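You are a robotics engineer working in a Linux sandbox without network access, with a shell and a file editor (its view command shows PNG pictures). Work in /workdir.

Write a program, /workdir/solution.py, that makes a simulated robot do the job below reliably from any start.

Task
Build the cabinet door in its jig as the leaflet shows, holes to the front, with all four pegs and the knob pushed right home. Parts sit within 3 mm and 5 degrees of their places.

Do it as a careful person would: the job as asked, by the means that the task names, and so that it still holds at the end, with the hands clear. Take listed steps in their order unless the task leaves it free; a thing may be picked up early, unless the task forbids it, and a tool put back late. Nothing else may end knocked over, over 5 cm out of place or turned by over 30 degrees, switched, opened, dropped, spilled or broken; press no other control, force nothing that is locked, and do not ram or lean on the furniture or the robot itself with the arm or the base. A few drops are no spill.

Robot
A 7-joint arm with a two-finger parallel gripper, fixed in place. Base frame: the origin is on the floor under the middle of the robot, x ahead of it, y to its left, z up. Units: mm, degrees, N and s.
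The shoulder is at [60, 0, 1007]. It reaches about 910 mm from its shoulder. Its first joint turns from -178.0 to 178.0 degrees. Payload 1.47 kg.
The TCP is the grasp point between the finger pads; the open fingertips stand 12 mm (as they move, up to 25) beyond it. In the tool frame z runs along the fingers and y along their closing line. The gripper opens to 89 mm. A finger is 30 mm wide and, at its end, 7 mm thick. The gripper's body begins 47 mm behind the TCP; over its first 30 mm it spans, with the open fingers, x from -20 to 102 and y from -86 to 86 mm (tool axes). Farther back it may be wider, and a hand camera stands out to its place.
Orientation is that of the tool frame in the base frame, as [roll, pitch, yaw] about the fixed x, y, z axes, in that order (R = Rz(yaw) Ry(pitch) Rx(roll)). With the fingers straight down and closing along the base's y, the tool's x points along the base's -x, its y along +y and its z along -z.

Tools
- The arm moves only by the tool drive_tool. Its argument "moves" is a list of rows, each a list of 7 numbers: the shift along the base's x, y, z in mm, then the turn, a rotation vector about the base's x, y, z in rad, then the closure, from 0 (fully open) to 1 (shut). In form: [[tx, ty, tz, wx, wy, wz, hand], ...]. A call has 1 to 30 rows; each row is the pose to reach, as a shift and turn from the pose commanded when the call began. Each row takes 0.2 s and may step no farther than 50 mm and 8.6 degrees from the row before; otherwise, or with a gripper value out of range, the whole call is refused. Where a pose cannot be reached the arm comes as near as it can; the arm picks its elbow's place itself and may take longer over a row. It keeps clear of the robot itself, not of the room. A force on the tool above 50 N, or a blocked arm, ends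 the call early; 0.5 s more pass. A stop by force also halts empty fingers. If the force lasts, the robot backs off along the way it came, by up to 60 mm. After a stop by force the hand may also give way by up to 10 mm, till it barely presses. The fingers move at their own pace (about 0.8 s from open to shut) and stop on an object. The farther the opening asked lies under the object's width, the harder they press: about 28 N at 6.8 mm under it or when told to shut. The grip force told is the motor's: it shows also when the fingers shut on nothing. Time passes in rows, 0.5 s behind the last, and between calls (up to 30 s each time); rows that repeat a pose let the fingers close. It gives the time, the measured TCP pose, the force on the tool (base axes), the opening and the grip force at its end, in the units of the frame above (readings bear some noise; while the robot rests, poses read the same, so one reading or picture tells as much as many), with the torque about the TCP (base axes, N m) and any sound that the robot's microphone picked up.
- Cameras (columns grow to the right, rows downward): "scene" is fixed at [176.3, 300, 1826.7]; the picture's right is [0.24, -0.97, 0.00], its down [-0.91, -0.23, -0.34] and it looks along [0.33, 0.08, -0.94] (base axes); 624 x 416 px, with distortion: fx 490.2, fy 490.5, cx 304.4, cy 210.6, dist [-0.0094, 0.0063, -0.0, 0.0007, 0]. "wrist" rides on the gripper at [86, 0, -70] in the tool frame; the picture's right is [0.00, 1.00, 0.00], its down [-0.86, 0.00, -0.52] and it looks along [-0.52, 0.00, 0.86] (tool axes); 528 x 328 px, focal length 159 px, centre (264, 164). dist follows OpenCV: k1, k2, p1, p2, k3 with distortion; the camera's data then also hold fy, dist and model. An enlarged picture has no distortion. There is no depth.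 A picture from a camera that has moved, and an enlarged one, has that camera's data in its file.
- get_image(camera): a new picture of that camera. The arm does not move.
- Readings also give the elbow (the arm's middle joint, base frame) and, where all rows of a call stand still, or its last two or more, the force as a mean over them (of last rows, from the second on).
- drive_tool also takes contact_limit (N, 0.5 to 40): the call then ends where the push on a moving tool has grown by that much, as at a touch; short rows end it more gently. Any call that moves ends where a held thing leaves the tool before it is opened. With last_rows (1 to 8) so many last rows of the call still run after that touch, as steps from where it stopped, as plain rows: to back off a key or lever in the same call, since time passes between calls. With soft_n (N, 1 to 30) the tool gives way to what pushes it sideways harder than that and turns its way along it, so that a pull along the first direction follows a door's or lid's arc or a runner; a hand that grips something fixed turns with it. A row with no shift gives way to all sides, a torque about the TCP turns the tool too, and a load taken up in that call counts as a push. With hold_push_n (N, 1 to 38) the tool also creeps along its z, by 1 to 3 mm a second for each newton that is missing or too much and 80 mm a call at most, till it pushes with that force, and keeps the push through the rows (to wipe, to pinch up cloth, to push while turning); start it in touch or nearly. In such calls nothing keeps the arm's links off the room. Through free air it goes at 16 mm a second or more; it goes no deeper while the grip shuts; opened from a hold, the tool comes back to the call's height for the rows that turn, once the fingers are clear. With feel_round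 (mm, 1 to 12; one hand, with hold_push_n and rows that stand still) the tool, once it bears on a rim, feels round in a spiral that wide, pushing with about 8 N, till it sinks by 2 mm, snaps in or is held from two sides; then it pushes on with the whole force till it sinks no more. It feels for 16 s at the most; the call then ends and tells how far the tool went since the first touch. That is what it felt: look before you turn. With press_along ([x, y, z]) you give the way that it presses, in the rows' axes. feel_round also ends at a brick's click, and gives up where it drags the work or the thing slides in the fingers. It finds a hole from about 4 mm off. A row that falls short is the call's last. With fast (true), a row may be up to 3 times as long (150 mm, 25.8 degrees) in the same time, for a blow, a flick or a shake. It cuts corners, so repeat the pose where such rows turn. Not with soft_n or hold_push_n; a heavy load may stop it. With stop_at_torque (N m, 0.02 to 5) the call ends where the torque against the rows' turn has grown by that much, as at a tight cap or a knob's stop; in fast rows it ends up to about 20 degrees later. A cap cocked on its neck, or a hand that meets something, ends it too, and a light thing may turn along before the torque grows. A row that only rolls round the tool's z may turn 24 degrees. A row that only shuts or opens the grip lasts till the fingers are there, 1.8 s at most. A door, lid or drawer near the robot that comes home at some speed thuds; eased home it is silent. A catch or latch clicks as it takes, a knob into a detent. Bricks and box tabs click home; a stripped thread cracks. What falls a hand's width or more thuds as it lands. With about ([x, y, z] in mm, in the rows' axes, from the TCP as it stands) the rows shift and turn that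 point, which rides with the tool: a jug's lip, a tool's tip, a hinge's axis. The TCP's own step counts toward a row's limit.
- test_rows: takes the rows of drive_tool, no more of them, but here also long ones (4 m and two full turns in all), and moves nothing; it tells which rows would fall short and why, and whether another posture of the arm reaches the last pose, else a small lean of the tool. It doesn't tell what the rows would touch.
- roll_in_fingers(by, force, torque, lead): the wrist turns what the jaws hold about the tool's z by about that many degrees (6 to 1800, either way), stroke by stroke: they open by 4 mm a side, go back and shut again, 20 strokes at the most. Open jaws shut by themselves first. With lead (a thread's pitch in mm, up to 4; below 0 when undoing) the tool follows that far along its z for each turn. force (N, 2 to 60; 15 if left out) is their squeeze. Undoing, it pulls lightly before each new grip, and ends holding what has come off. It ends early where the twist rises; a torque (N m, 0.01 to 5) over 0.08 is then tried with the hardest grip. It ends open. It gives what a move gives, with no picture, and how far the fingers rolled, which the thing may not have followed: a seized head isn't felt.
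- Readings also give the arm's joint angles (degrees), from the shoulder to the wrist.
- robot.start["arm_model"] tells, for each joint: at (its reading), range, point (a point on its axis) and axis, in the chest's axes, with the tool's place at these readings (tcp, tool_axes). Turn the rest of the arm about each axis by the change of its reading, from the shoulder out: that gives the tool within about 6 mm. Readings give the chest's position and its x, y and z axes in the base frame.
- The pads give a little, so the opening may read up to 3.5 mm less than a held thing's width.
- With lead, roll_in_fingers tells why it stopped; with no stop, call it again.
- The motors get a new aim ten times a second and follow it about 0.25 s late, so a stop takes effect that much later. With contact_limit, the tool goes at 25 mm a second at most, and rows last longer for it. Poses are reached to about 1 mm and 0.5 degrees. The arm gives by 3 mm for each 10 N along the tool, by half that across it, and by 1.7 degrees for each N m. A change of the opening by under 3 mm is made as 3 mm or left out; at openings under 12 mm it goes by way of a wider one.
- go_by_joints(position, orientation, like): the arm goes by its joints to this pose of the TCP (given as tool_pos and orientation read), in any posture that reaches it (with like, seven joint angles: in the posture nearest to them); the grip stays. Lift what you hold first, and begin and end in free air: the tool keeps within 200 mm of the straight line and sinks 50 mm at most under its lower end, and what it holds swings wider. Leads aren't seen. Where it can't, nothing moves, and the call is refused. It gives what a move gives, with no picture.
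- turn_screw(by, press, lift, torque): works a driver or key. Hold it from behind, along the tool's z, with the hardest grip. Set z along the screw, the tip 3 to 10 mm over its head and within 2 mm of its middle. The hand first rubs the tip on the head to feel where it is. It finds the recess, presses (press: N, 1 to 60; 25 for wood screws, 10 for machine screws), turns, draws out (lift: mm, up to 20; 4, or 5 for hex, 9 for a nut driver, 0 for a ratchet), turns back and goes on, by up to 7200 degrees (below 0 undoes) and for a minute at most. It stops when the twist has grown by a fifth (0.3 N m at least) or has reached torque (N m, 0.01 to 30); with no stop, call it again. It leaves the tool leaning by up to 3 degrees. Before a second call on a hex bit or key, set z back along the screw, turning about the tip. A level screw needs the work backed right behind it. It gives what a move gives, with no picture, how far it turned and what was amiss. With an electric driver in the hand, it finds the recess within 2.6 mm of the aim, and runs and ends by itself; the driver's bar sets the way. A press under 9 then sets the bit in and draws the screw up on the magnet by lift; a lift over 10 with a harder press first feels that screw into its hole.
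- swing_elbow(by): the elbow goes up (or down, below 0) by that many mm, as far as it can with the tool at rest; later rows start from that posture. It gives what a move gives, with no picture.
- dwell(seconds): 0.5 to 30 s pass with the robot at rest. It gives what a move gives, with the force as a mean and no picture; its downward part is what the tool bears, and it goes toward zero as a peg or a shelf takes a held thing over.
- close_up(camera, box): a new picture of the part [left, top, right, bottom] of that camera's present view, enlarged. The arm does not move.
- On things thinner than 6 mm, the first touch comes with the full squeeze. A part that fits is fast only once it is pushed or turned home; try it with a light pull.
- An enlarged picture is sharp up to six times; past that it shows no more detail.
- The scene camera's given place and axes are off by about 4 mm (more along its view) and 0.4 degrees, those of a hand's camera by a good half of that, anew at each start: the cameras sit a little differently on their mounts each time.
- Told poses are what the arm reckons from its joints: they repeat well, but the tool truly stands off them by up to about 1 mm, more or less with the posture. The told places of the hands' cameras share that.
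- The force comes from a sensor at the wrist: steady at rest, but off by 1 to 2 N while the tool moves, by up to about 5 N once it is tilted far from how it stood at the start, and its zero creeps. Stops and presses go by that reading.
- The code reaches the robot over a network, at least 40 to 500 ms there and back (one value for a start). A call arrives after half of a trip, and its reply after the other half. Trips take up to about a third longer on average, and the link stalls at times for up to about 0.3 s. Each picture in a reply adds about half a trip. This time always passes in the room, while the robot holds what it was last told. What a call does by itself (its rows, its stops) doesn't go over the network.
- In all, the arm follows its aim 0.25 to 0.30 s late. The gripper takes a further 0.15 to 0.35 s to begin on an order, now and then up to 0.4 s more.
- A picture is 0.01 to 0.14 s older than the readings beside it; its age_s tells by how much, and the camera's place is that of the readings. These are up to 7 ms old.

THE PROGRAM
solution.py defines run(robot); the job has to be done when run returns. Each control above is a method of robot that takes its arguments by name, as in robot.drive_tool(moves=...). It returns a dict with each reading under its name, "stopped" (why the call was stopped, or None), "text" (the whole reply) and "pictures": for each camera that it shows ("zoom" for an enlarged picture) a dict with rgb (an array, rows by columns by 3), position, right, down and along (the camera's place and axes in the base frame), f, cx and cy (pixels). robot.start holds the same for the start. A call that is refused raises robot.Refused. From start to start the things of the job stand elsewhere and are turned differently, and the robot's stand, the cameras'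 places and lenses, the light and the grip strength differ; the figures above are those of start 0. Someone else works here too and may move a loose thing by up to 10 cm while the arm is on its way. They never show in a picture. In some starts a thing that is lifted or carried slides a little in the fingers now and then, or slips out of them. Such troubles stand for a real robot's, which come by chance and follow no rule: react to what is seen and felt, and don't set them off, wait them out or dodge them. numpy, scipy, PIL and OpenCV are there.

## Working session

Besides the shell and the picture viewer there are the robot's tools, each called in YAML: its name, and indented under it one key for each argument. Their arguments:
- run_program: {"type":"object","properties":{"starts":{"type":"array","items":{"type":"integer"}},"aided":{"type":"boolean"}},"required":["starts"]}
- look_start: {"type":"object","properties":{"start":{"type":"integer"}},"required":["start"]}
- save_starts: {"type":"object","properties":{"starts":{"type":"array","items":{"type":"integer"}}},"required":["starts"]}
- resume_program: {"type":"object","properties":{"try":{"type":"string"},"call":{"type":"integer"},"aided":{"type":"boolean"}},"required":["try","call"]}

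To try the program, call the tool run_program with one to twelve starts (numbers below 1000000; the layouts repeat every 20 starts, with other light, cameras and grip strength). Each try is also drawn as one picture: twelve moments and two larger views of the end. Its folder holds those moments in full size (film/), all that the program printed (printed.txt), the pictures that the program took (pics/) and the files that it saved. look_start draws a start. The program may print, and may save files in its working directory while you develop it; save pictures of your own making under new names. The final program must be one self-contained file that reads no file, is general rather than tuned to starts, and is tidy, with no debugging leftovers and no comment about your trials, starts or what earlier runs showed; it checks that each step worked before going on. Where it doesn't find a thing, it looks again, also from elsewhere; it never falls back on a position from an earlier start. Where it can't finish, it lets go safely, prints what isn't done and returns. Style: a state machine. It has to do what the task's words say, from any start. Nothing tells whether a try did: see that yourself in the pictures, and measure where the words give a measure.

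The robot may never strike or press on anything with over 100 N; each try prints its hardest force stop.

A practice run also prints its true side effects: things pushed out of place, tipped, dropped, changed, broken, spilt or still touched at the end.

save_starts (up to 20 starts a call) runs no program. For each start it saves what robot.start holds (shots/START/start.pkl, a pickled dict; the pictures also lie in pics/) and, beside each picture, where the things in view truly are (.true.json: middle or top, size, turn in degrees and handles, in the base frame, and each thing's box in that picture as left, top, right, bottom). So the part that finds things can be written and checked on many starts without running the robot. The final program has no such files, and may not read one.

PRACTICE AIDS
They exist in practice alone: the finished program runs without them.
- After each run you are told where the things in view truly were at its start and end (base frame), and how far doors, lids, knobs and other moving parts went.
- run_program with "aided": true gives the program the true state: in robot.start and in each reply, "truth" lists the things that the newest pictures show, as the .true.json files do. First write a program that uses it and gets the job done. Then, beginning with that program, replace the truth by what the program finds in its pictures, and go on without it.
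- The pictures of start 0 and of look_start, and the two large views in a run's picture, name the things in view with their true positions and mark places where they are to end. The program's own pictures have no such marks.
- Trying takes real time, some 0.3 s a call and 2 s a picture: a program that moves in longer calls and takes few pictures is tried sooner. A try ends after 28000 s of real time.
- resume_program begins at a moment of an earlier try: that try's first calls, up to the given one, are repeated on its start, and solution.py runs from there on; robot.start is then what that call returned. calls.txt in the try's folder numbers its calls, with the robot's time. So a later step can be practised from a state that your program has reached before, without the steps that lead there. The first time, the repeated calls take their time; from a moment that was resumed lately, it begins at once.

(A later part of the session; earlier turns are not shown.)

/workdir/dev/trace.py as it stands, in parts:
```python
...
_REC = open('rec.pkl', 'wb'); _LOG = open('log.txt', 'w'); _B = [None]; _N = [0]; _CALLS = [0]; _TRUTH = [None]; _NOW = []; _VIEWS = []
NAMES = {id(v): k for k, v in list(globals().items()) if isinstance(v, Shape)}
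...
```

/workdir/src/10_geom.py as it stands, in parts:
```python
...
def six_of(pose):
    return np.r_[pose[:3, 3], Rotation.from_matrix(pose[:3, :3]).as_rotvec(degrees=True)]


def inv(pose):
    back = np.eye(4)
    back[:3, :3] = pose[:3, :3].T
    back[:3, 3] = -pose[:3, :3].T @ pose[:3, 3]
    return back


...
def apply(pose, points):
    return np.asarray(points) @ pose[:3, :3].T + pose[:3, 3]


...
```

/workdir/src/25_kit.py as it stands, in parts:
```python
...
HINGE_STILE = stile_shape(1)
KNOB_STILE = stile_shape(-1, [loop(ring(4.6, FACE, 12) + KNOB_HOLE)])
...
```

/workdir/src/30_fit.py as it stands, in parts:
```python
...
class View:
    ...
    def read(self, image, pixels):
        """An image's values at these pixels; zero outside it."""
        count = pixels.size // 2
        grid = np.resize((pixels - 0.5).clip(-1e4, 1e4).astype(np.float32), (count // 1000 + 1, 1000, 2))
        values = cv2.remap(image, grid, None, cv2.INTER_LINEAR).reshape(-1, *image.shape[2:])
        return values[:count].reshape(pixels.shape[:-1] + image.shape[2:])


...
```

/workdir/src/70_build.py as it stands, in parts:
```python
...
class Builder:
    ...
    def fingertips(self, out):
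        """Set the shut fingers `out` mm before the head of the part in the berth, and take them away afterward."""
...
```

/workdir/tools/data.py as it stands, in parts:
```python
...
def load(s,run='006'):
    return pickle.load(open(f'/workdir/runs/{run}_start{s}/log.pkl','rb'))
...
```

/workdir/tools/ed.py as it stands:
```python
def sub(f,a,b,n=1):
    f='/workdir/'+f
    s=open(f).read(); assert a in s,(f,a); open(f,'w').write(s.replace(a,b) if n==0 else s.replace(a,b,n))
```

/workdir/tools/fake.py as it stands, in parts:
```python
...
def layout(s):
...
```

```bash
cd /workdir && cat dev/trace.py dev/fault.py dev/xlib.py tools/data.py tools/smoke.py tools/fake.py tools/lg.sh tools/ed.py tools/fakeall.sh; ls; ls runs 2>/dev/null | tail -30; df -h /workdir | tail -1
```

```text
# ======================= dev tracing (not part of the program) =======================
import pickle, time, traceback, sys, re
np.set_printoptions(precision=2, suppress=True, linewidth=200)
_REC = open('rec.pkl', 'wb'); _LOG = open('log.txt', 'w'); _B = [None]; _N = [0]; _CALLS = [0]; _TRUTH = [None]; _NOW = []; _VIEWS = []
NAMES = {id(v): k for k, v in list(globals().items()) if isinstance(v, Shape)}
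TRUE_NAMES = {'HINGE_STILE': 'hinge stile', 'KNOB_STILE': 'knob stile', 'END_RAIL': 'end rail', 'MIDDLE_RAIL': 'middle rail', 'PANEL': 'door panel', 'PEG': 'square peg', 'KNOB': 'wooden knob'}
def log(*a):
    print(*a, file=_LOG); _LOG.flush()
def _J():
    b = _B[0]
    return b.bench.jig.pose if b and b.bench else np.eye(4)
def _name(t):
    return NAMES.get(id(getattr(t, 'shape', None)), 'door')
def _truth(r):
    if r.get('truth'):
        J = _J(); old = _TRUTH[0] or set()
        now = {'%s %s y%.0f t%.0f' % (t['name'], apply(inv(J), t['centre']).round(1), (t['yaw'] - heading(J[:3, 0]) + 180) % 360 - 180, t.get('tilt', -1)) for t in r['truth'] if 'centre' in t}
        for s in sorted(now - old): log('      TRUE', s)
        _TRUTH[0] = old | now
        _NOW.extend(t for t in r['truth'] if 'centre' in t)
def _err(part):
    c = [(part.place - t['centre']) @ _J()[:3, :3] for t in _NOW if t['name'] == TRUE_NAMES.get(_name(part))]
    if not c: return 'err ?'
    e = min(c, key=np.linalg.norm)
    return ('ERR %s' if np.linalg.norm(e) > 2.5 else 'err %s') % e.round(1)
_call = Arm.call
def call(self, control, **a):
    _CALLS[0] += 1
    r = _call(self, control, **a)
    J = _J()
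    pickle.dump((control, a, r if control == 'close_up' else {k: v for k, v in r.items() if k != 'pictures'}), _REC); _REC.flush()
    if 'tool_pos' in r and control not in ('close_up', 'get_image'):
        extra = ''; del _NOW[:]; del _VIEWS[:]
        if control == 'drive_tool':
            m = np.array(a['moves'][-1]); extra = 'n%d %s r%.0f %s' % (len(a['moves']), (m[:3] @ J[:3, :3]).round(1), np.degrees(np.linalg.norm(m[3:6])), {k: v for k, v in a.items() if k != 'moves'} or '')
        known = ('time', 'tool_pos', 'orientation', 'ft_force', 'moment', 'finger_gap', 'gripper_force', 'joint angles', 'elbow', 'chest', 'mean', 'joints allow')
        text = ' / '.join(l for l in r['text'].splitlines() if not l.startswith(known))
        text = re.sub('the force on the tool changed by as much as was asked[^/]*', 'touch ', text)
        log('   #%d t%.0f' % (_CALLS[0], r['time']), control[:5], extra, '->', apply(inv(J), r['tool_pos']).round(1), 'F', (np.array(r['ft_force']) @ J[:3, :3]).round().astype(int), 'gap', r['finger_gap'], text[:260], np.round(r['joint angles']).astype(int) if control != 'drive_tool' or 'reach' in text else '')
    _truth(r)
    return r
Arm.call = call
_look = Eyes.look
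def look(self, *a, **k):
    _VIEWS.append(_look(self, *a, **k)); return _VIEWS[-1]
Eyes.look = look
def _draw(views, traced, things):
    _N[0] += 1
    ims = [overlay(v, traced, things) for v in views[:4]]
    h = max(i.shape[0] for i in ims)
    cv2.imwrite('m%03d.jpg' % _N[0], np.hstack([np.pad(i, ((0, h - i.shape[0]), (0, 0), (0, 0))) for i in ims]), [1, 92])
def _moved(u, p):
    J = _J()
    return '%s at %s d %s %s' % (_name(u), apply(inv(J), u.place).round(1), ((u.place - p[:3, 3]) @ J[:3, :3]).round(1), (six_of(u.pose @ inv(p))[3:] @ J[:3, :3]).round(1))
_sight = Builder.sight
def sight(self, part, *a, **k):
    p = part.pose; del _VIEWS[:]
    s = _sight(self, part, *a, **k); host = self.plan.berth.host
    _draw(_VIEWS, [part, host], [host] + [t for t in self.bench.things() if t not in self.bench.door and t.shape is not host.shape])
    log('  M%03d sight %.2f' % (_N[0], s), _moved(part, p), _err(part), 'host', six_of(inv(self.plan.berth.nominal) @ host.pose).round(1), 'proud %.1f' % self.plan.berth.proud(part))
    return s
Builder.sight = sight
_confirm = Bench.confirm
def confirm(self, views, part):
    p = part.pose; del _RATED[:]
    s = _confirm(self, views, part)
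    _draw(views, [part], self.things())
    log('  M%03d confirm' % _N[0], s, ' '.join(_RATED), _moved(part, p), _err(part))
    return s
Bench.confirm = confirm
_RATED = []
_examine = Swarm.examine
def examine(self, pose, level):
    r, t = _examine(self, pose, level); t.r = r; _RATED.append('%.0f%s' % (100 * r, '' if level else '/')); return r, t
Swarm.examine = examine
_take = Bench.take_stock
def take_stock(self, views):
    old = self.loose[:]
    _take(self, views)
    _draw([views[k] for k in (0, -3, -5, -2)], self.things(), self.things())
    log('  M%03d stock' % _N[0], len(self.loose), 'mounts', [six_of(m.pose).round(1) for m in _B[0].eyes.mounts.values()], 'MISSING %s' % [NAMES[id(k.shape)] for k in self.kinds.values() if self.missing(k)] if len(self.loose) + len(self.door) < 12 else '')
    for part in self.loose:
        if part not in old or 'ERR' in _err(part): log('  found' if part not in old else '  kept', _name(part), '%.2f' % part.r, six_of(inv(_J()) @ part.pose).round(), _err(part))
Bench.take_stock = take_stock
_init = Builder.__init__
def init(self, robot):
    _init(self, robot); _B[0] = self; pickle.dump(robot.start, _REC)
Builder.__init__ = init
def _wrap(name):
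    f = getattr(Builder, name)
    @functools.wraps(f)
    def g(self, *a, **k):
        log('==', name, self.step.name if self.step else '', 'cpu %.0f' % time.process_time(),
            'grip w%d c%.0f gap %d %s %s' % (self.plan.grip.width, self.plan.grip.cost, self.plan.gap, (inv(_J()) @ self.plan.pick)[:3, 2].round(2), 'HOME' if self.plan.berth.final else 'perch') if name == 'grasp' else '')
        try: return f(self, *a, **k)
        except Trouble as t:
            log('!! TROUBLE', t); raise
        except Exception:
            log('!! CRASH', traceback.format_exc()); raise
    setattr(Builder, name, g)
for _n in 'find_jig calibrate survey approach grasp fit press check inspect recover finish give_up look_around carry release drag let_go feel_seated'.split():
    if hasattr(Builder, _n): _wrap(_n)
# ======================= dev: own releases on the way, to test the recovery =======================
_F = {'rng': None, 'rows': None, 'todo': None}
def _frng(arm):
    if _F['rng'] is None:
        _F['rng'] = np.random.default_rng(int(np.asarray(arm.robot.start['pictures']['scene']['rgb']).sum()) % 100000 + FAULT_SEED)
    return _F['rng']
FAULT_SEED = 0
def FAULT_STEPS(rng):
    return {int(rng.choice([0, 6])), int(rng.choice([1, 2, 3])), int(rng.choice([4, 5])), int(rng.choice([7, 8, 9, 10, 11, 11]))}
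_carry = Builder.carry
@functools.wraps(_carry)
def carry(self):
    arm = self.arm; rng = _frng(arm)
    if _F['todo'] is None: _F['todo'] = FAULT_STEPS(rng)
    k = self.steps.index(self.step)
    if k in _F['todo']:
        _F['todo'].remove(k)
        rows = []
        real = (arm.aim, arm.joints, arm.pose)
        def follow(poses, limit=None):
            rows.extend(poses); arm.aim = poses[-1]; return True
        def nocall(*a, **k): raise StopIteration
        arm.follow, arm.call = follow, nocall
        try: self.go(self.plan.berth.porch @ inv(arm.in_hand))
        except StopIteration: pass
        finally: del arm.follow, arm.call
        arm.aim = real[0]
        n = int(rng.integers(1, len(rows) + 1))
        arm.follow(rows[:n])
        log('** own release of', self.step.name, 'at', apply(inv(_J()), arm.held.place).round(), n, len(rows))
        part, arm.held = arm.held, None
        arm.set_gap(arm.gap + 8); arm.set_gap(0); arm.held = part
        raise Trouble('the held thing left the tool')
    return _carry(self)
Builder.carry = carry
import numpy as np
from scipy.spatial.transform import Rotation
np.set_printoptions(precision=1, suppress=True, linewidth=200)
R = Rotation.from_euler('z', -45, degrees=True).as_matrix()
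O = np.array([484.4, 484.4, 740])
LOG = open('log.txt', 'w')
known = ('time', 'tool_pos', 'orientation', 'ft_force', 'moment', 'finger_gap', 'gripper_force', 'joint angles', 'elbow', 'chest', 'mean', 'joints allow')
def show(tag, r, name='square peg'):
    p = (np.array(r['tool_pos']) - O) @ R
    T = [t for t in r.get('truth', []) if t['name'] == name]
    t = min(T, key=lambda t: np.linalg.norm(np.array(t['centre']) - r['tool_pos'])) if T else None
    z = Rotation.from_euler('xyz', r['orientation'], degrees=True).as_matrix()[:, 2] @ R
    print(tag, 't%.1f' % r['time'], p, 'tilt %.1f' % np.degrees(np.arctan2(z[1], -z[2])), 'F', np.array(r['ft_force']) @ R, 'M', np.array(r['moment']) @ R * 1000, t and ((np.array(t['centre']) - O) @ R, t['yaw'], t['tilt']), ' / '.join(l for l in r['text'].splitlines() if not l.startswith(known))[:300], file=LOG, flush=True)
def go(robot, d, n=1, hand=1.0, still=0, name='square peg', **k):
    d = R @ np.array(d, float)
    if 'press_along' in k: k['press_along'] = (R @ np.array(k['press_along'], float)).tolist()
    rows = [[*(d * min(1, (i + 1) / n)).tolist(), 0, 0, 0, hand] for i in range(n + still)]
    try: r = robot.drive_tool(moves=rows, **k)
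    except robot.Refused as e: print('REFUSED', e, file=LOG, flush=True); return
    show('%s %s' % (d @ R, ''.join(x[0] for x in k)), r, name); return r
import pickle, glob, sys, time
sys.path.insert(0,'/workdir/tools')
from mont import mont
for f in sorted(glob.glob('/workdir/src/*.py'))+['/workdir/dev/draw.py']:
    exec(compile(open(f).read(),f,'exec'))
np.set_printoptions(precision=2,suppress=True,linewidth=160)
def load(s,run='006'):
    return pickle.load(open(f'/workdir/runs/{run}_start{s}/log.pkl','rb'))
STARTS=[1,6,7,8,10,12,14,17]
import json
def pics(run):
    out=[]
    for f in sorted(glob.glob(f'/workdir/runs/{run}/pics/*_zoom.json')):
        j=json.load(open(f)); j['rgb']=cv2.imread(f[:-4]+'png')[...,::-1]; out.append(j)
    return out
def record(run):
    f=open(f'/workdir/runs/{run}/rec.pkl','rb'); out=[]
    try:
        while True: out.append(pickle.load(f))
    except EOFError: return out
class EndOfRecord(BaseException): pass
class Replay:
    class Refused(Exception): pass
    def __init__(self,run):
        r=record(run); self.start=r[0]; self.calls=r[1:]; self.k=0
    def __getattr__(self,name):
        def f(**a):
            if self.k>=len(self.calls): raise EndOfRecord()
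            c,_,reply=self.calls[self.k]; self.k+=1
            assert c==name,(self.k,c,name)
            return reply
        return f
# run the built solution.py against the first calls of a recorded run
import os,sys,tempfile
exec(open('/workdir/tools/data.py').read())
r=Replay(sys.argv[1] if len(sys.argv)>1 else '019_start18'); r.calls=r.calls[:70]
os.chdir(tempfile.mkdtemp()); g={}; exec(compile(open('/workdir/solution.py').read(),'solution.py','exec'),g)
try: g['run'](r)
except (EndOfRecord,AssertionError) as e: print('smoke ok up to call',r.k,repr(e))
# kinematic dry run of planner + travel on the 20 layouts (dev only)
exec(open('/workdir/tools/data.py').read())
NAMES={id(v):k for k,v in list(globals().items()) if isinstance(v,Shape)}
def layout(s):
    T=json.load(open(glob.glob(f'/workdir/shots/{s}/pics/*scene*.true.json')[0]))
    T=T if isinstance(T,list) else T.get('things',T)
    m=[t for t in T if t['name']=='middle rail'][0]; R=turn(Z,m['yaw'])
    J=shift(*(np.array(m['centre'])-apply(R,[-245,-60,89])))@R
    S={'hinge stile':HINGE_STILE,'knob stile':KNOB_STILE,'end rail':END_RAIL,'middle rail':MIDDLE_RAIL,'door panel':PANEL,'square peg':PEG,'wooden knob':KNOB}
    parts=[]
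    for t in T:
        if t['name'] in S:
            p=shift(*t['centre'])@turn(Z,t['yaw'])
            if t['name']=='square peg' and abs((inv(J)@p)[1,1])<0.7: p=p@turn(Z,90)
            if t['name']=='wooden knob':
                if s in (6,14,17): p=shift(*t['centre'])@R@turn(Z,{6:108,14:161,17:-13}[s])
                p=p@(turn(X,-90) if t['tilt']==0 else turn(X,90) if t['tilt']==180 else turn(X,-KNOB_LEAN))
                if t['tilt']: p=shift(z=740)@resting(KNOB,p)
            parts.append(Thing(S[t['name']],p))
    return J,parts
class Fake:
    class Refused(Exception): pass
    def __init__(self,s):
        self.start=pickle.load(open(f'/workdir/shots/{s}/start.pkl','rb')); self.k=Kinematics(self.start); self.k.low-=6; self.k.high+=6; self.k.NEAREST=130
        self.j=np.array(self.start['joint angles']); self.p=self.k.forward(self.j)[0]; self.g=88.7; self.b=None; self.n=0
    def reply(self,text=''):
        return {'tool_pos':self.p[:3,3],'orientation':Rotation.from_matrix(self.p[:3,:3]).as_euler('xyz',degrees=True),'joint angles':self.j,'ft_force':[0,0,0],'finger_gap':self.g,'stopped':None,'text':text}
    def drive_tool(self,moves,**k):
        p0=self.p.copy(); self.n+=len(moves); assert len(moves)<=30
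        for m in np.array(moves):
            p=p0.copy(); p[:3,3]+=m[:3]; p[:3,:3]=Rotation.from_rotvec(m[3:6]).as_matrix()@p[:3,:3]
            d,a=apart(p,self.p); assert d<49 and a<8.5,(d,a)
            j=self.k.solve(p,self.j,relax=False)
            if j is None: print('OOR',self.j); return self.reply('out of reach')
            self.p,self.j=p,j
        self.g=max(88.8*(1-m[6]),self.b.plan.grip.width if self.b.plan else 0)
        return self.reply()
    def swing_elbow(self,by):
        j=self.k.solve(self.p,self.j); self.j=self.j if j is None else j; return self.reply()
    def go_by_joints(self,position,orientation,like):
        self.n+=1
        self.p=shift(*position); self.p[:3,:3]=Rotation.from_euler('xyz',orientation,degrees=True).as_matrix(); self.j=np.array(like); return self.reply()
class Dry(Builder):
    def __init__(self,s,steps=None):
        r=Fake(s); r.b=self; self.r=r
        Builder.__init__(self,r); J,parts=layout(s)
        self.bench=b=Bench(Thing(JIG,J),self.steps); b.loose=parts
        b.fixtures.update({RAIL_RACK:Thing(RAIL_RACK,J@shift(-245,-60)),PANEL_RACK:Thing(PANEL_RACK,J@shift(260,-10)),TRAY:Thing(TRAY,J@shift(290,-140))})
        self.eyes.look=lambda *a:None; b.confirm=lambda *a:True; self.out=[]
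    def sight(self,*a): return 1
    def recover(self): print('RECOVER at',self.step.name,apply(inv(self.bench.jig.pose),self.arm.pose[:3,3]))
    def inspect(self): pass
    def grasp(self):
        p=self.plan; J=self.bench.jig.pose; t=inv(J)@p.pick; e=p.berth.seat@p.grip.pose
        d=lambda t:'%d/%d%s'%(np.degrees(np.arccos(np.clip(-t[2,2],-1,1)))+.5,heading(t[:3,2]) if t[2,2]>-.99 else heading(t[:3,0]),'^' if t[2,0]>.1 else 'v' if t[2,0]<-.1 else '')
        self.out.append('%s c%.0f g%d %s>%s%s s%.0f,%.0f'%(NAMES[id(p.part.shape)][:3],p.grip.cost,p.gap-p.grip.width,d(t),d(e),('' if p.berth.final else ' PERCH')+' TIP'*p.tipped+' LOW'*(p.berth.mouth==118),self.planner.strain(p.hover),self.planner.strain(p.berth.porch@p.grip.pose)))
        return Builder.grasp(self)
if __name__=='__main__':
    for s in map(int,sys.argv[1:]):
        t=time.time(); b=Dry(s); b.find_jig=b.choose; b.run()
        print(s,'%.0fs'%(time.time()-t),'swings',b.r.n,' | '.join(b.out))
#!/bin/sh
# lg.sh run from to [width] [T] : log lines between calls (T: with truth)
(if [ -n "$5" ]; then cat /workdir/runs/$1/log.txt; else grep -v TRUE /workdir/runs/$1/log.txt; fi) | awk -v a=$2 -v b=$3 '/^   #/{n=substr($1,2)+0} n>=a && n<=b' | sed "s/'contact_limit': /L/; s/ r0 / /; s/drive //; s/  */ /g; s/\[ /[/g; s/ \]/]/g; s/stopped in row/row/; s/; the commanded pose is now.*//" | cut -c1-${4:-200}
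def sub(f,a,b,n=1):
    f='/workdir/'+f
    s=open(f).read(); assert a in s,(f,a); open(f,'w').write(s.replace(a,b) if n==0 else s.replace(a,b,n))
cd /workdir; (timeout 550 python3 tools/fake.py $1 > /tmp/o1 2>&1 & timeout 550 python3 tools/fake.py $2 > /tmp/o2 2>&1; wait); cat /tmp/o1 /tmp/o2 | uniq | sed -E 's/[A-Z]{3} c0 g16 0\/-?[0-9]+>0\/-?[0-9]+ s[0-5],[0-5] \| //g; s/PEG c[0-9]+ g1[06] 25\/[0-9]+v>25\/90v s[0-9],[0-9] \| //g' | cut -c1-420
dev
mk.sh
pics
runs
shots
solution.py
src
start0
tools
v
017_start14
017_start2
017_start3
017_start4
018_start10
018_start11
018_start13
018_start15
018_start16
018_start5
018_start7
018_start9
019_start18
019_start19
019_start20
019_start22
020_start20
021_start20
022_start20
022_start21
022_start23
022_start24
022_start25
022_start32
023_start20
023_start21
023_start23
023_start24
023_start25
023_start32
/dev/vda        252G  2.3G   79G   3% /
```

```bash
cd /workdir && grep -h -B1 -A3 "left the tool" runs/0*/log.txt | grep -v TRUE | grep "^   #" | grep "left the tool" | cut -c1-330; echo; grep -n "left the tool" runs/0*/log.txt | cut -d: -f1 | sort | uniq -c; ls runs/023_start23
```

```text
   #26 t56 go_by  -> [  0.8 -49.9 135.7] F [-0.2 -0.2 -0.6] gap 0.0 stopped: the held thing left the tool; the commanded pose is now the measured one
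   #25 t55 drive n4 [ 0.  0. 35.] r0.0  -> [  4.8 -75.8  84. ] F [-0.1 -0.  -0.6] gap 0.0 stopped in row 4: the held thing left the tool; the commanded pose is now the measured one
   #209 t345 drive n17 [-130.9   -18.26   20.94] r117.4  -> [-84.2 -97.8 203.7] F [ 0.1  0.  -0.2] gap 0.0 heard: thud / stopped in row 12: the held thing left the tool; the commanded pose is now the measured one [  63  -22    2  150  -15   32 -110]
   #333 t572 drive n7 [  0.   0. 170.] r0.0  -> [ -51.3 -116.9  204.8] F [ 0.1  0.1 -0.6] gap 0.0 heard: thud / stopped in row 6: the held thing left the tool; the commanded pose is now the measured one 
   #25 t53 drive n4 [-0. -0. 35.] r0  -> [-17.3 -80.9  83.8] F [0 0 0] gap 0.0 stopped in row 4: the held thing left the tool; the commanded pose is now the measured one 
   #27 t56 drive n2 [-7.3 30.7 25.9] r3  -> [  0.  -49.4 135.7] F [0 0 0] gap 0.0 stopped in row 2: the held thing left the tool; the commanded pose is now the measured one 
   #30 t65 drive n2 [ 0.  0. 25.] r0  -> [ 13.1 -84.1 109.5] F [0 0 0] gap 0.0 stopped in row 2: the held thing left the tool; the commanded pose is now the measured one 
   #30 t64 drive n4 [-0.  0. 35.] r0  -> [ 320.8 -164.9   78.4] F [0 0 0] gap 0.0 stopped in row 4: the held thing left the tool; the commanded pose is now the measured one 
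   #186 t374 drive n5 [ 11.5 100.5 169.8] r0  -> [ -3.7 -72.4 201.6] F [-1  1  0] gap 0.0 stopped in row 4: the held thing left the tool; the commanded pose is now the measured one 
   #188 t316 drive n6 [ -6.3 110.4 168.9] r1  -> [ -4.9 -65.  227.1] F [0 0 0] gap 0.0 heard: thud / stopped in row 5: the held thing left the tool; the commanded pose is now the measured one 
   #225 t493 drive n12 [  -0.     0.  -170.1] r0  -> [   0.6 -114.3  340.4] F [0 1 1] gap 28.9 heard: thud / stopped in row 2: the held thing left the tool; the commanded pose is now the measured one 

      2 runs/011_start0/log.txt
      2 runs/014_start6/log.txt
      4 runs/016_start6/log.txt
      2 runs/017_start14/log.txt
      2 runs/017_start3/log.txt
      2 runs/017_start4/log.txt
      2 runs/018_start11/log.txt
      2 runs/023_start23/log.txt
      4 runs/023_start25/log.txt
calls.txt
film.png
log.txt
m001.jpg
m002.jpg
m003.jpg
m004.jpg
m005.jpg
m006.jpg
m007.jpg
m008.jpg
m009.jpg
m010.jpg
m011.jpg
m012.jpg
m013.jpg
m014.jpg
m015.jpg
m016.jpg
m017.jpg
m018.jpg
m019.jpg
m020.jpg
m021.jpg
m022.jpg
m023.jpg
m024.jpg
m025.jpg
m026.jpg
m027.jpg
m028.jpg
m029.jpg
m030.jpg
m031.jpg
m032.jpg
m033.jpg
m034.jpg
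m035.jpg
m036.jpg
m037.jpg
m038.jpg
m039.jpg
m040.jpg
m041.jpg
m042.jpg
m043.jpg
m044.jpg
m045.jpg
m046.jpg
m047.jpg
printed.txt
solution.py
```

```bash
cd /workdir && grep -n -A14 "left the tool" runs/023_start23/log.txt | cut -c1-200 | head -50; cat dev/draw.py; cat tools/mont.py
```

```text
285:   #186 t374 drive n5 [ 11.5 100.5 169.8] r0  -> [ -3.7 -72.4 201.6] F [-1  1  0] gap 0.0 stopped in row 4: the held thing left the tool; the commanded pose is now the measured one 
286-      TRUE knob stile [ -7.2 -77.9   9. ] y-3 t0
287:!! TROUBLE stopped in row 4: the held thing left the tool; the commanded pose is now the measured one
288-== recover knob stile cpu 60 
289-   #187 t376 drive n1 [0. 0. 0.] r0  -> [ -3.7 -72.3 201.6] F [0 0 0] gap 12.8  
290-   #188 t379 drive n3 [ 0.5 -0.1 50. ] r0 {'contact_limit': 25.0} -> [ -3.8 -72.9 251.9] F [-1  0  0] gap 12.8  
291-== look_around knob stile cpu 60 
292-   #189 t380 drive n2 [ 0.  0. 25.] r0  -> [ -3.  -72.7 277.1] F [-1  0  0] gap 12.8  
293-   #190 t384 drive n14 [ 43.8 -47.1  33.1] r92  -> [  40.5 -119.8  309.6] F [-1  0  0] gap 12.8  
294-   #191 t386 swing  -> [  40.8 -119.6  309.7] F [-1  0  0] gap 12.8  [  5 -28  21 136  24  48 -32]
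295-   #192 t388 drive n1 [0. 0. 0.] r0  -> [  40.6 -119.6  309.7] F [-1  0  0] gap 88.8  
296-   #196 t392 drive n5 [-40.5 139.7  10.2] r25  -> [  0.5  20.6 320.5] F [-1  0  0] gap 88.8  
297-   #199 t399 drive n19 [-120.2 -250.3  -65.2] r131  -> [-119.9 -229.8  254.1] F [0 0 0] gap 88.8  
298-   #202 t405 drive n19 [168.7  64.8  16.5] r131  -> [  48.7 -165.2  271.1] F [0 0 0] gap 88.8  
299-   #203 t410 drive n19 [251.3 -64.9 -16.3] r131  -> [ 300.4 -229.9  255.6] F [-1  1  0] gap 88.8  
300-  M027 stock 6 mounts [array([-2.5,  0.5,  1. ,  0.1,  0.1, -0.1]), array([ 3.7,  8.9, -1.2,  0.3,  0.1, -0.2])] 
301-  found KNOB 0.37 [ 374. -140.   32.  -89.   -0.   -0.] err [ 0.7  1.  -0. ]
def overlay(view, traced, things=None, scale=1, grid=True):
    im = cv2.resize(np.ascontiguousarray(view.rgb[..., ::-1]), None, fx=scale, fy=scale, interpolation=cv2.INTER_CUBIC)
    for t in traced:
        tr = Trace(view, t, things if things is not None else traced, 1.0)
        if not tr.count: continue
        w = (tr.strengths*np.exp(-0.25*(tr.offsets/tr.blur[:,None])**2)).max(1)
        for p, x in zip(tr.pixels, w):
            cv2.circle(im, tuple(int(round(c*16)) for c in (p*scale-0.5)), 16, (0,255,0) if x>0.3 else (0,0,255), -1, cv2.LINE_AA, 4)
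    return im
import sys, cv2, numpy as np
def mont(out, files, cols=2, scale=1.0):
    ims=[cv2.imread(f) if isinstance(f,str) else f for f in files]
    ims=[cv2.resize(i,None,fx=scale,fy=scale,interpolation=cv2.INTER_CUBIC if scale>1 else cv2.INTER_AREA) for i in ims]
    h=max(i.shape[0] for i in ims); w=max(i.shape[1] for i in ims)
    rows=(len(ims)+cols-1)//cols
    M=np.zeros((rows*h,cols*w,3),np.uint8)
    for k,i in enumerate(ims):
        M[k//cols*h:k//cols*h+i.shape[0],k%cols*w:k%cols*w+i.shape[1]]=i
    cv2.imwrite(out,M)
if __name__=='__main__':
    mont(sys.argv[1],sys.argv[4:],int(sys.argv[2]),float(sys.argv[3]))
```

```bash
cd /workdir && cp -r src /workdir/v/src_023
python3 - <<'EOF'
exec(open('/workdir/tools/ed.py').read())
sub('dev/trace.py',"_REC = open('rec.pkl', 'wb');","_RECS = [open('rec0.pkl', 'wb')];")
sub('dev/trace.py',"def log(*a):","""def _dump(x):
    if _RECS[-1].tell() > 33e6: _RECS.append(open('rec%d.pkl' % len(_RECS), 'wb'))
    pickle.dump(x, _RECS[-1]); _RECS[-1].flush()
def log(*a):""")
sub('dev/trace.py',"pickle.dump((control, a, r if control == 'close_up' else {k: v for k, v in r.items() if k != 'pictures'}), _REC); _REC.flush()","_dump((control, a, r if control == 'close_up' else {k: v for k, v in r.items() if k != 'pictures'}))")
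sub('dev/trace.py',"pickle.dump(robot.start, _REC)","_dump(robot.start)")
sub('tools/data.py',"""    f=open(f'/workdir/runs/{run}/rec.pkl','rb'); out=[]
    try:
        while True: out.append(pickle.load(f))
    except EOFError: return out
""","""    out=[]
    for name in sorted(glob.glob(f'/workdir/runs/{run}/rec*.pkl')):
        f=open(name,'rb')
        try:
            while True: out.append(pickle.load(f))
        except EOFError: pass
    return out
""")
EOF
ls v | head -30; OMP_NUM_THREADS=1 python3 - <<'EOF'
__name__='x'
exec(open('/workdir/tools/fake.py').read())
for s in range(20):
    J,parts=layout(s)
    print(s,(apply(inv(J),[60,0,1007])).round(),[(NAMES[id(p.shape)][:4],*six_of(inv(J)@p.pose)[[0,1,5]].round().astype(int).tolist()) for p in parts if p.shape in (HINGE_STILE,KNOB_STILE)])
EOF
```

```text
a.png
all6.png
b.png
col.png
det.png
first.png
one.jpg
src_023
0 [  42. -643.  267.] [('HING', -9, -105, 2), ('KNOB', -33, -166, -3)]
1 [-108. -542.  267.] [('HING', -12, -102, -1), ('KNOB', 11, -170, -1)]
2 [  -7. -493.  267.] [('HING', 29, -77, -2), ('KNOB', -19, -148, -1)]
3 [ -58. -543.  267.] [('HING', 7, -81, 3), ('KNOB', -10, -151, 0)]
4 [-107. -592.  267.] [('HING', 14, -84, 5), ('KNOB', 0, -162, 1)]
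5 [  -7. -493.  267.] [('HING', 3, -86, -6), ('KNOB', 5, -160, 1)]
6 [  42. -493.  267.] [('HING', 4, -76, 2), ('KNOB', -10, -161, -13)]
7 [  -7. -542.  267.] [('HING', 34, -83, 2), ('KNOB', 6, -137, 3)]
8 [  -7. -542.  267.] [('HING', -2, -95, -8), ('KNOB', -20, -162, 3)]
9 [ -58. -543.  267.] [('HING', -39, -97, -1), ('KNOB', 13, -141, 0)]
10 [  50. -525.  267.] [('HING', 7, -66, 0), ('KNOB', -15, -163, -2)]
11 [ -58. -492.  267.] [('HING', -3, -101, 0), ('KNOB', -35, -168, 2)]
12 [-108. -643.  267.] [('HING', -9, -76, 4), ('KNOB', 2, -183, -3)]
13 [  43. -543.  267.] [('HING', 0, -100, 2), ('KNOB', -7, -184, -5)]
14 [-108. -643.  267.] [('HING', -16, -81, 5), ('KNOB', 9, -150, 3)]
15 [ -58. -492.  267.] [('HING', 2, -79, -4), ('KNOB', -5, -174, 2)]
16 [  42. -643.  267.] [('HING', 3, -103, -3), ('KNOB', -20, -186, -2)]
17 [  42. -643.  267.] [('HING', -25, -78, -5), ('KNOB', 10, -148, -7)]
18 [  43. -592.  267.] [('HING', -28, -85, -9), ('KNOB', 29, -180, -5)]
19 [  -7. -542.  267.] [('HING', 23, -95, 4), ('KNOB', -14, -185, -4)]
```

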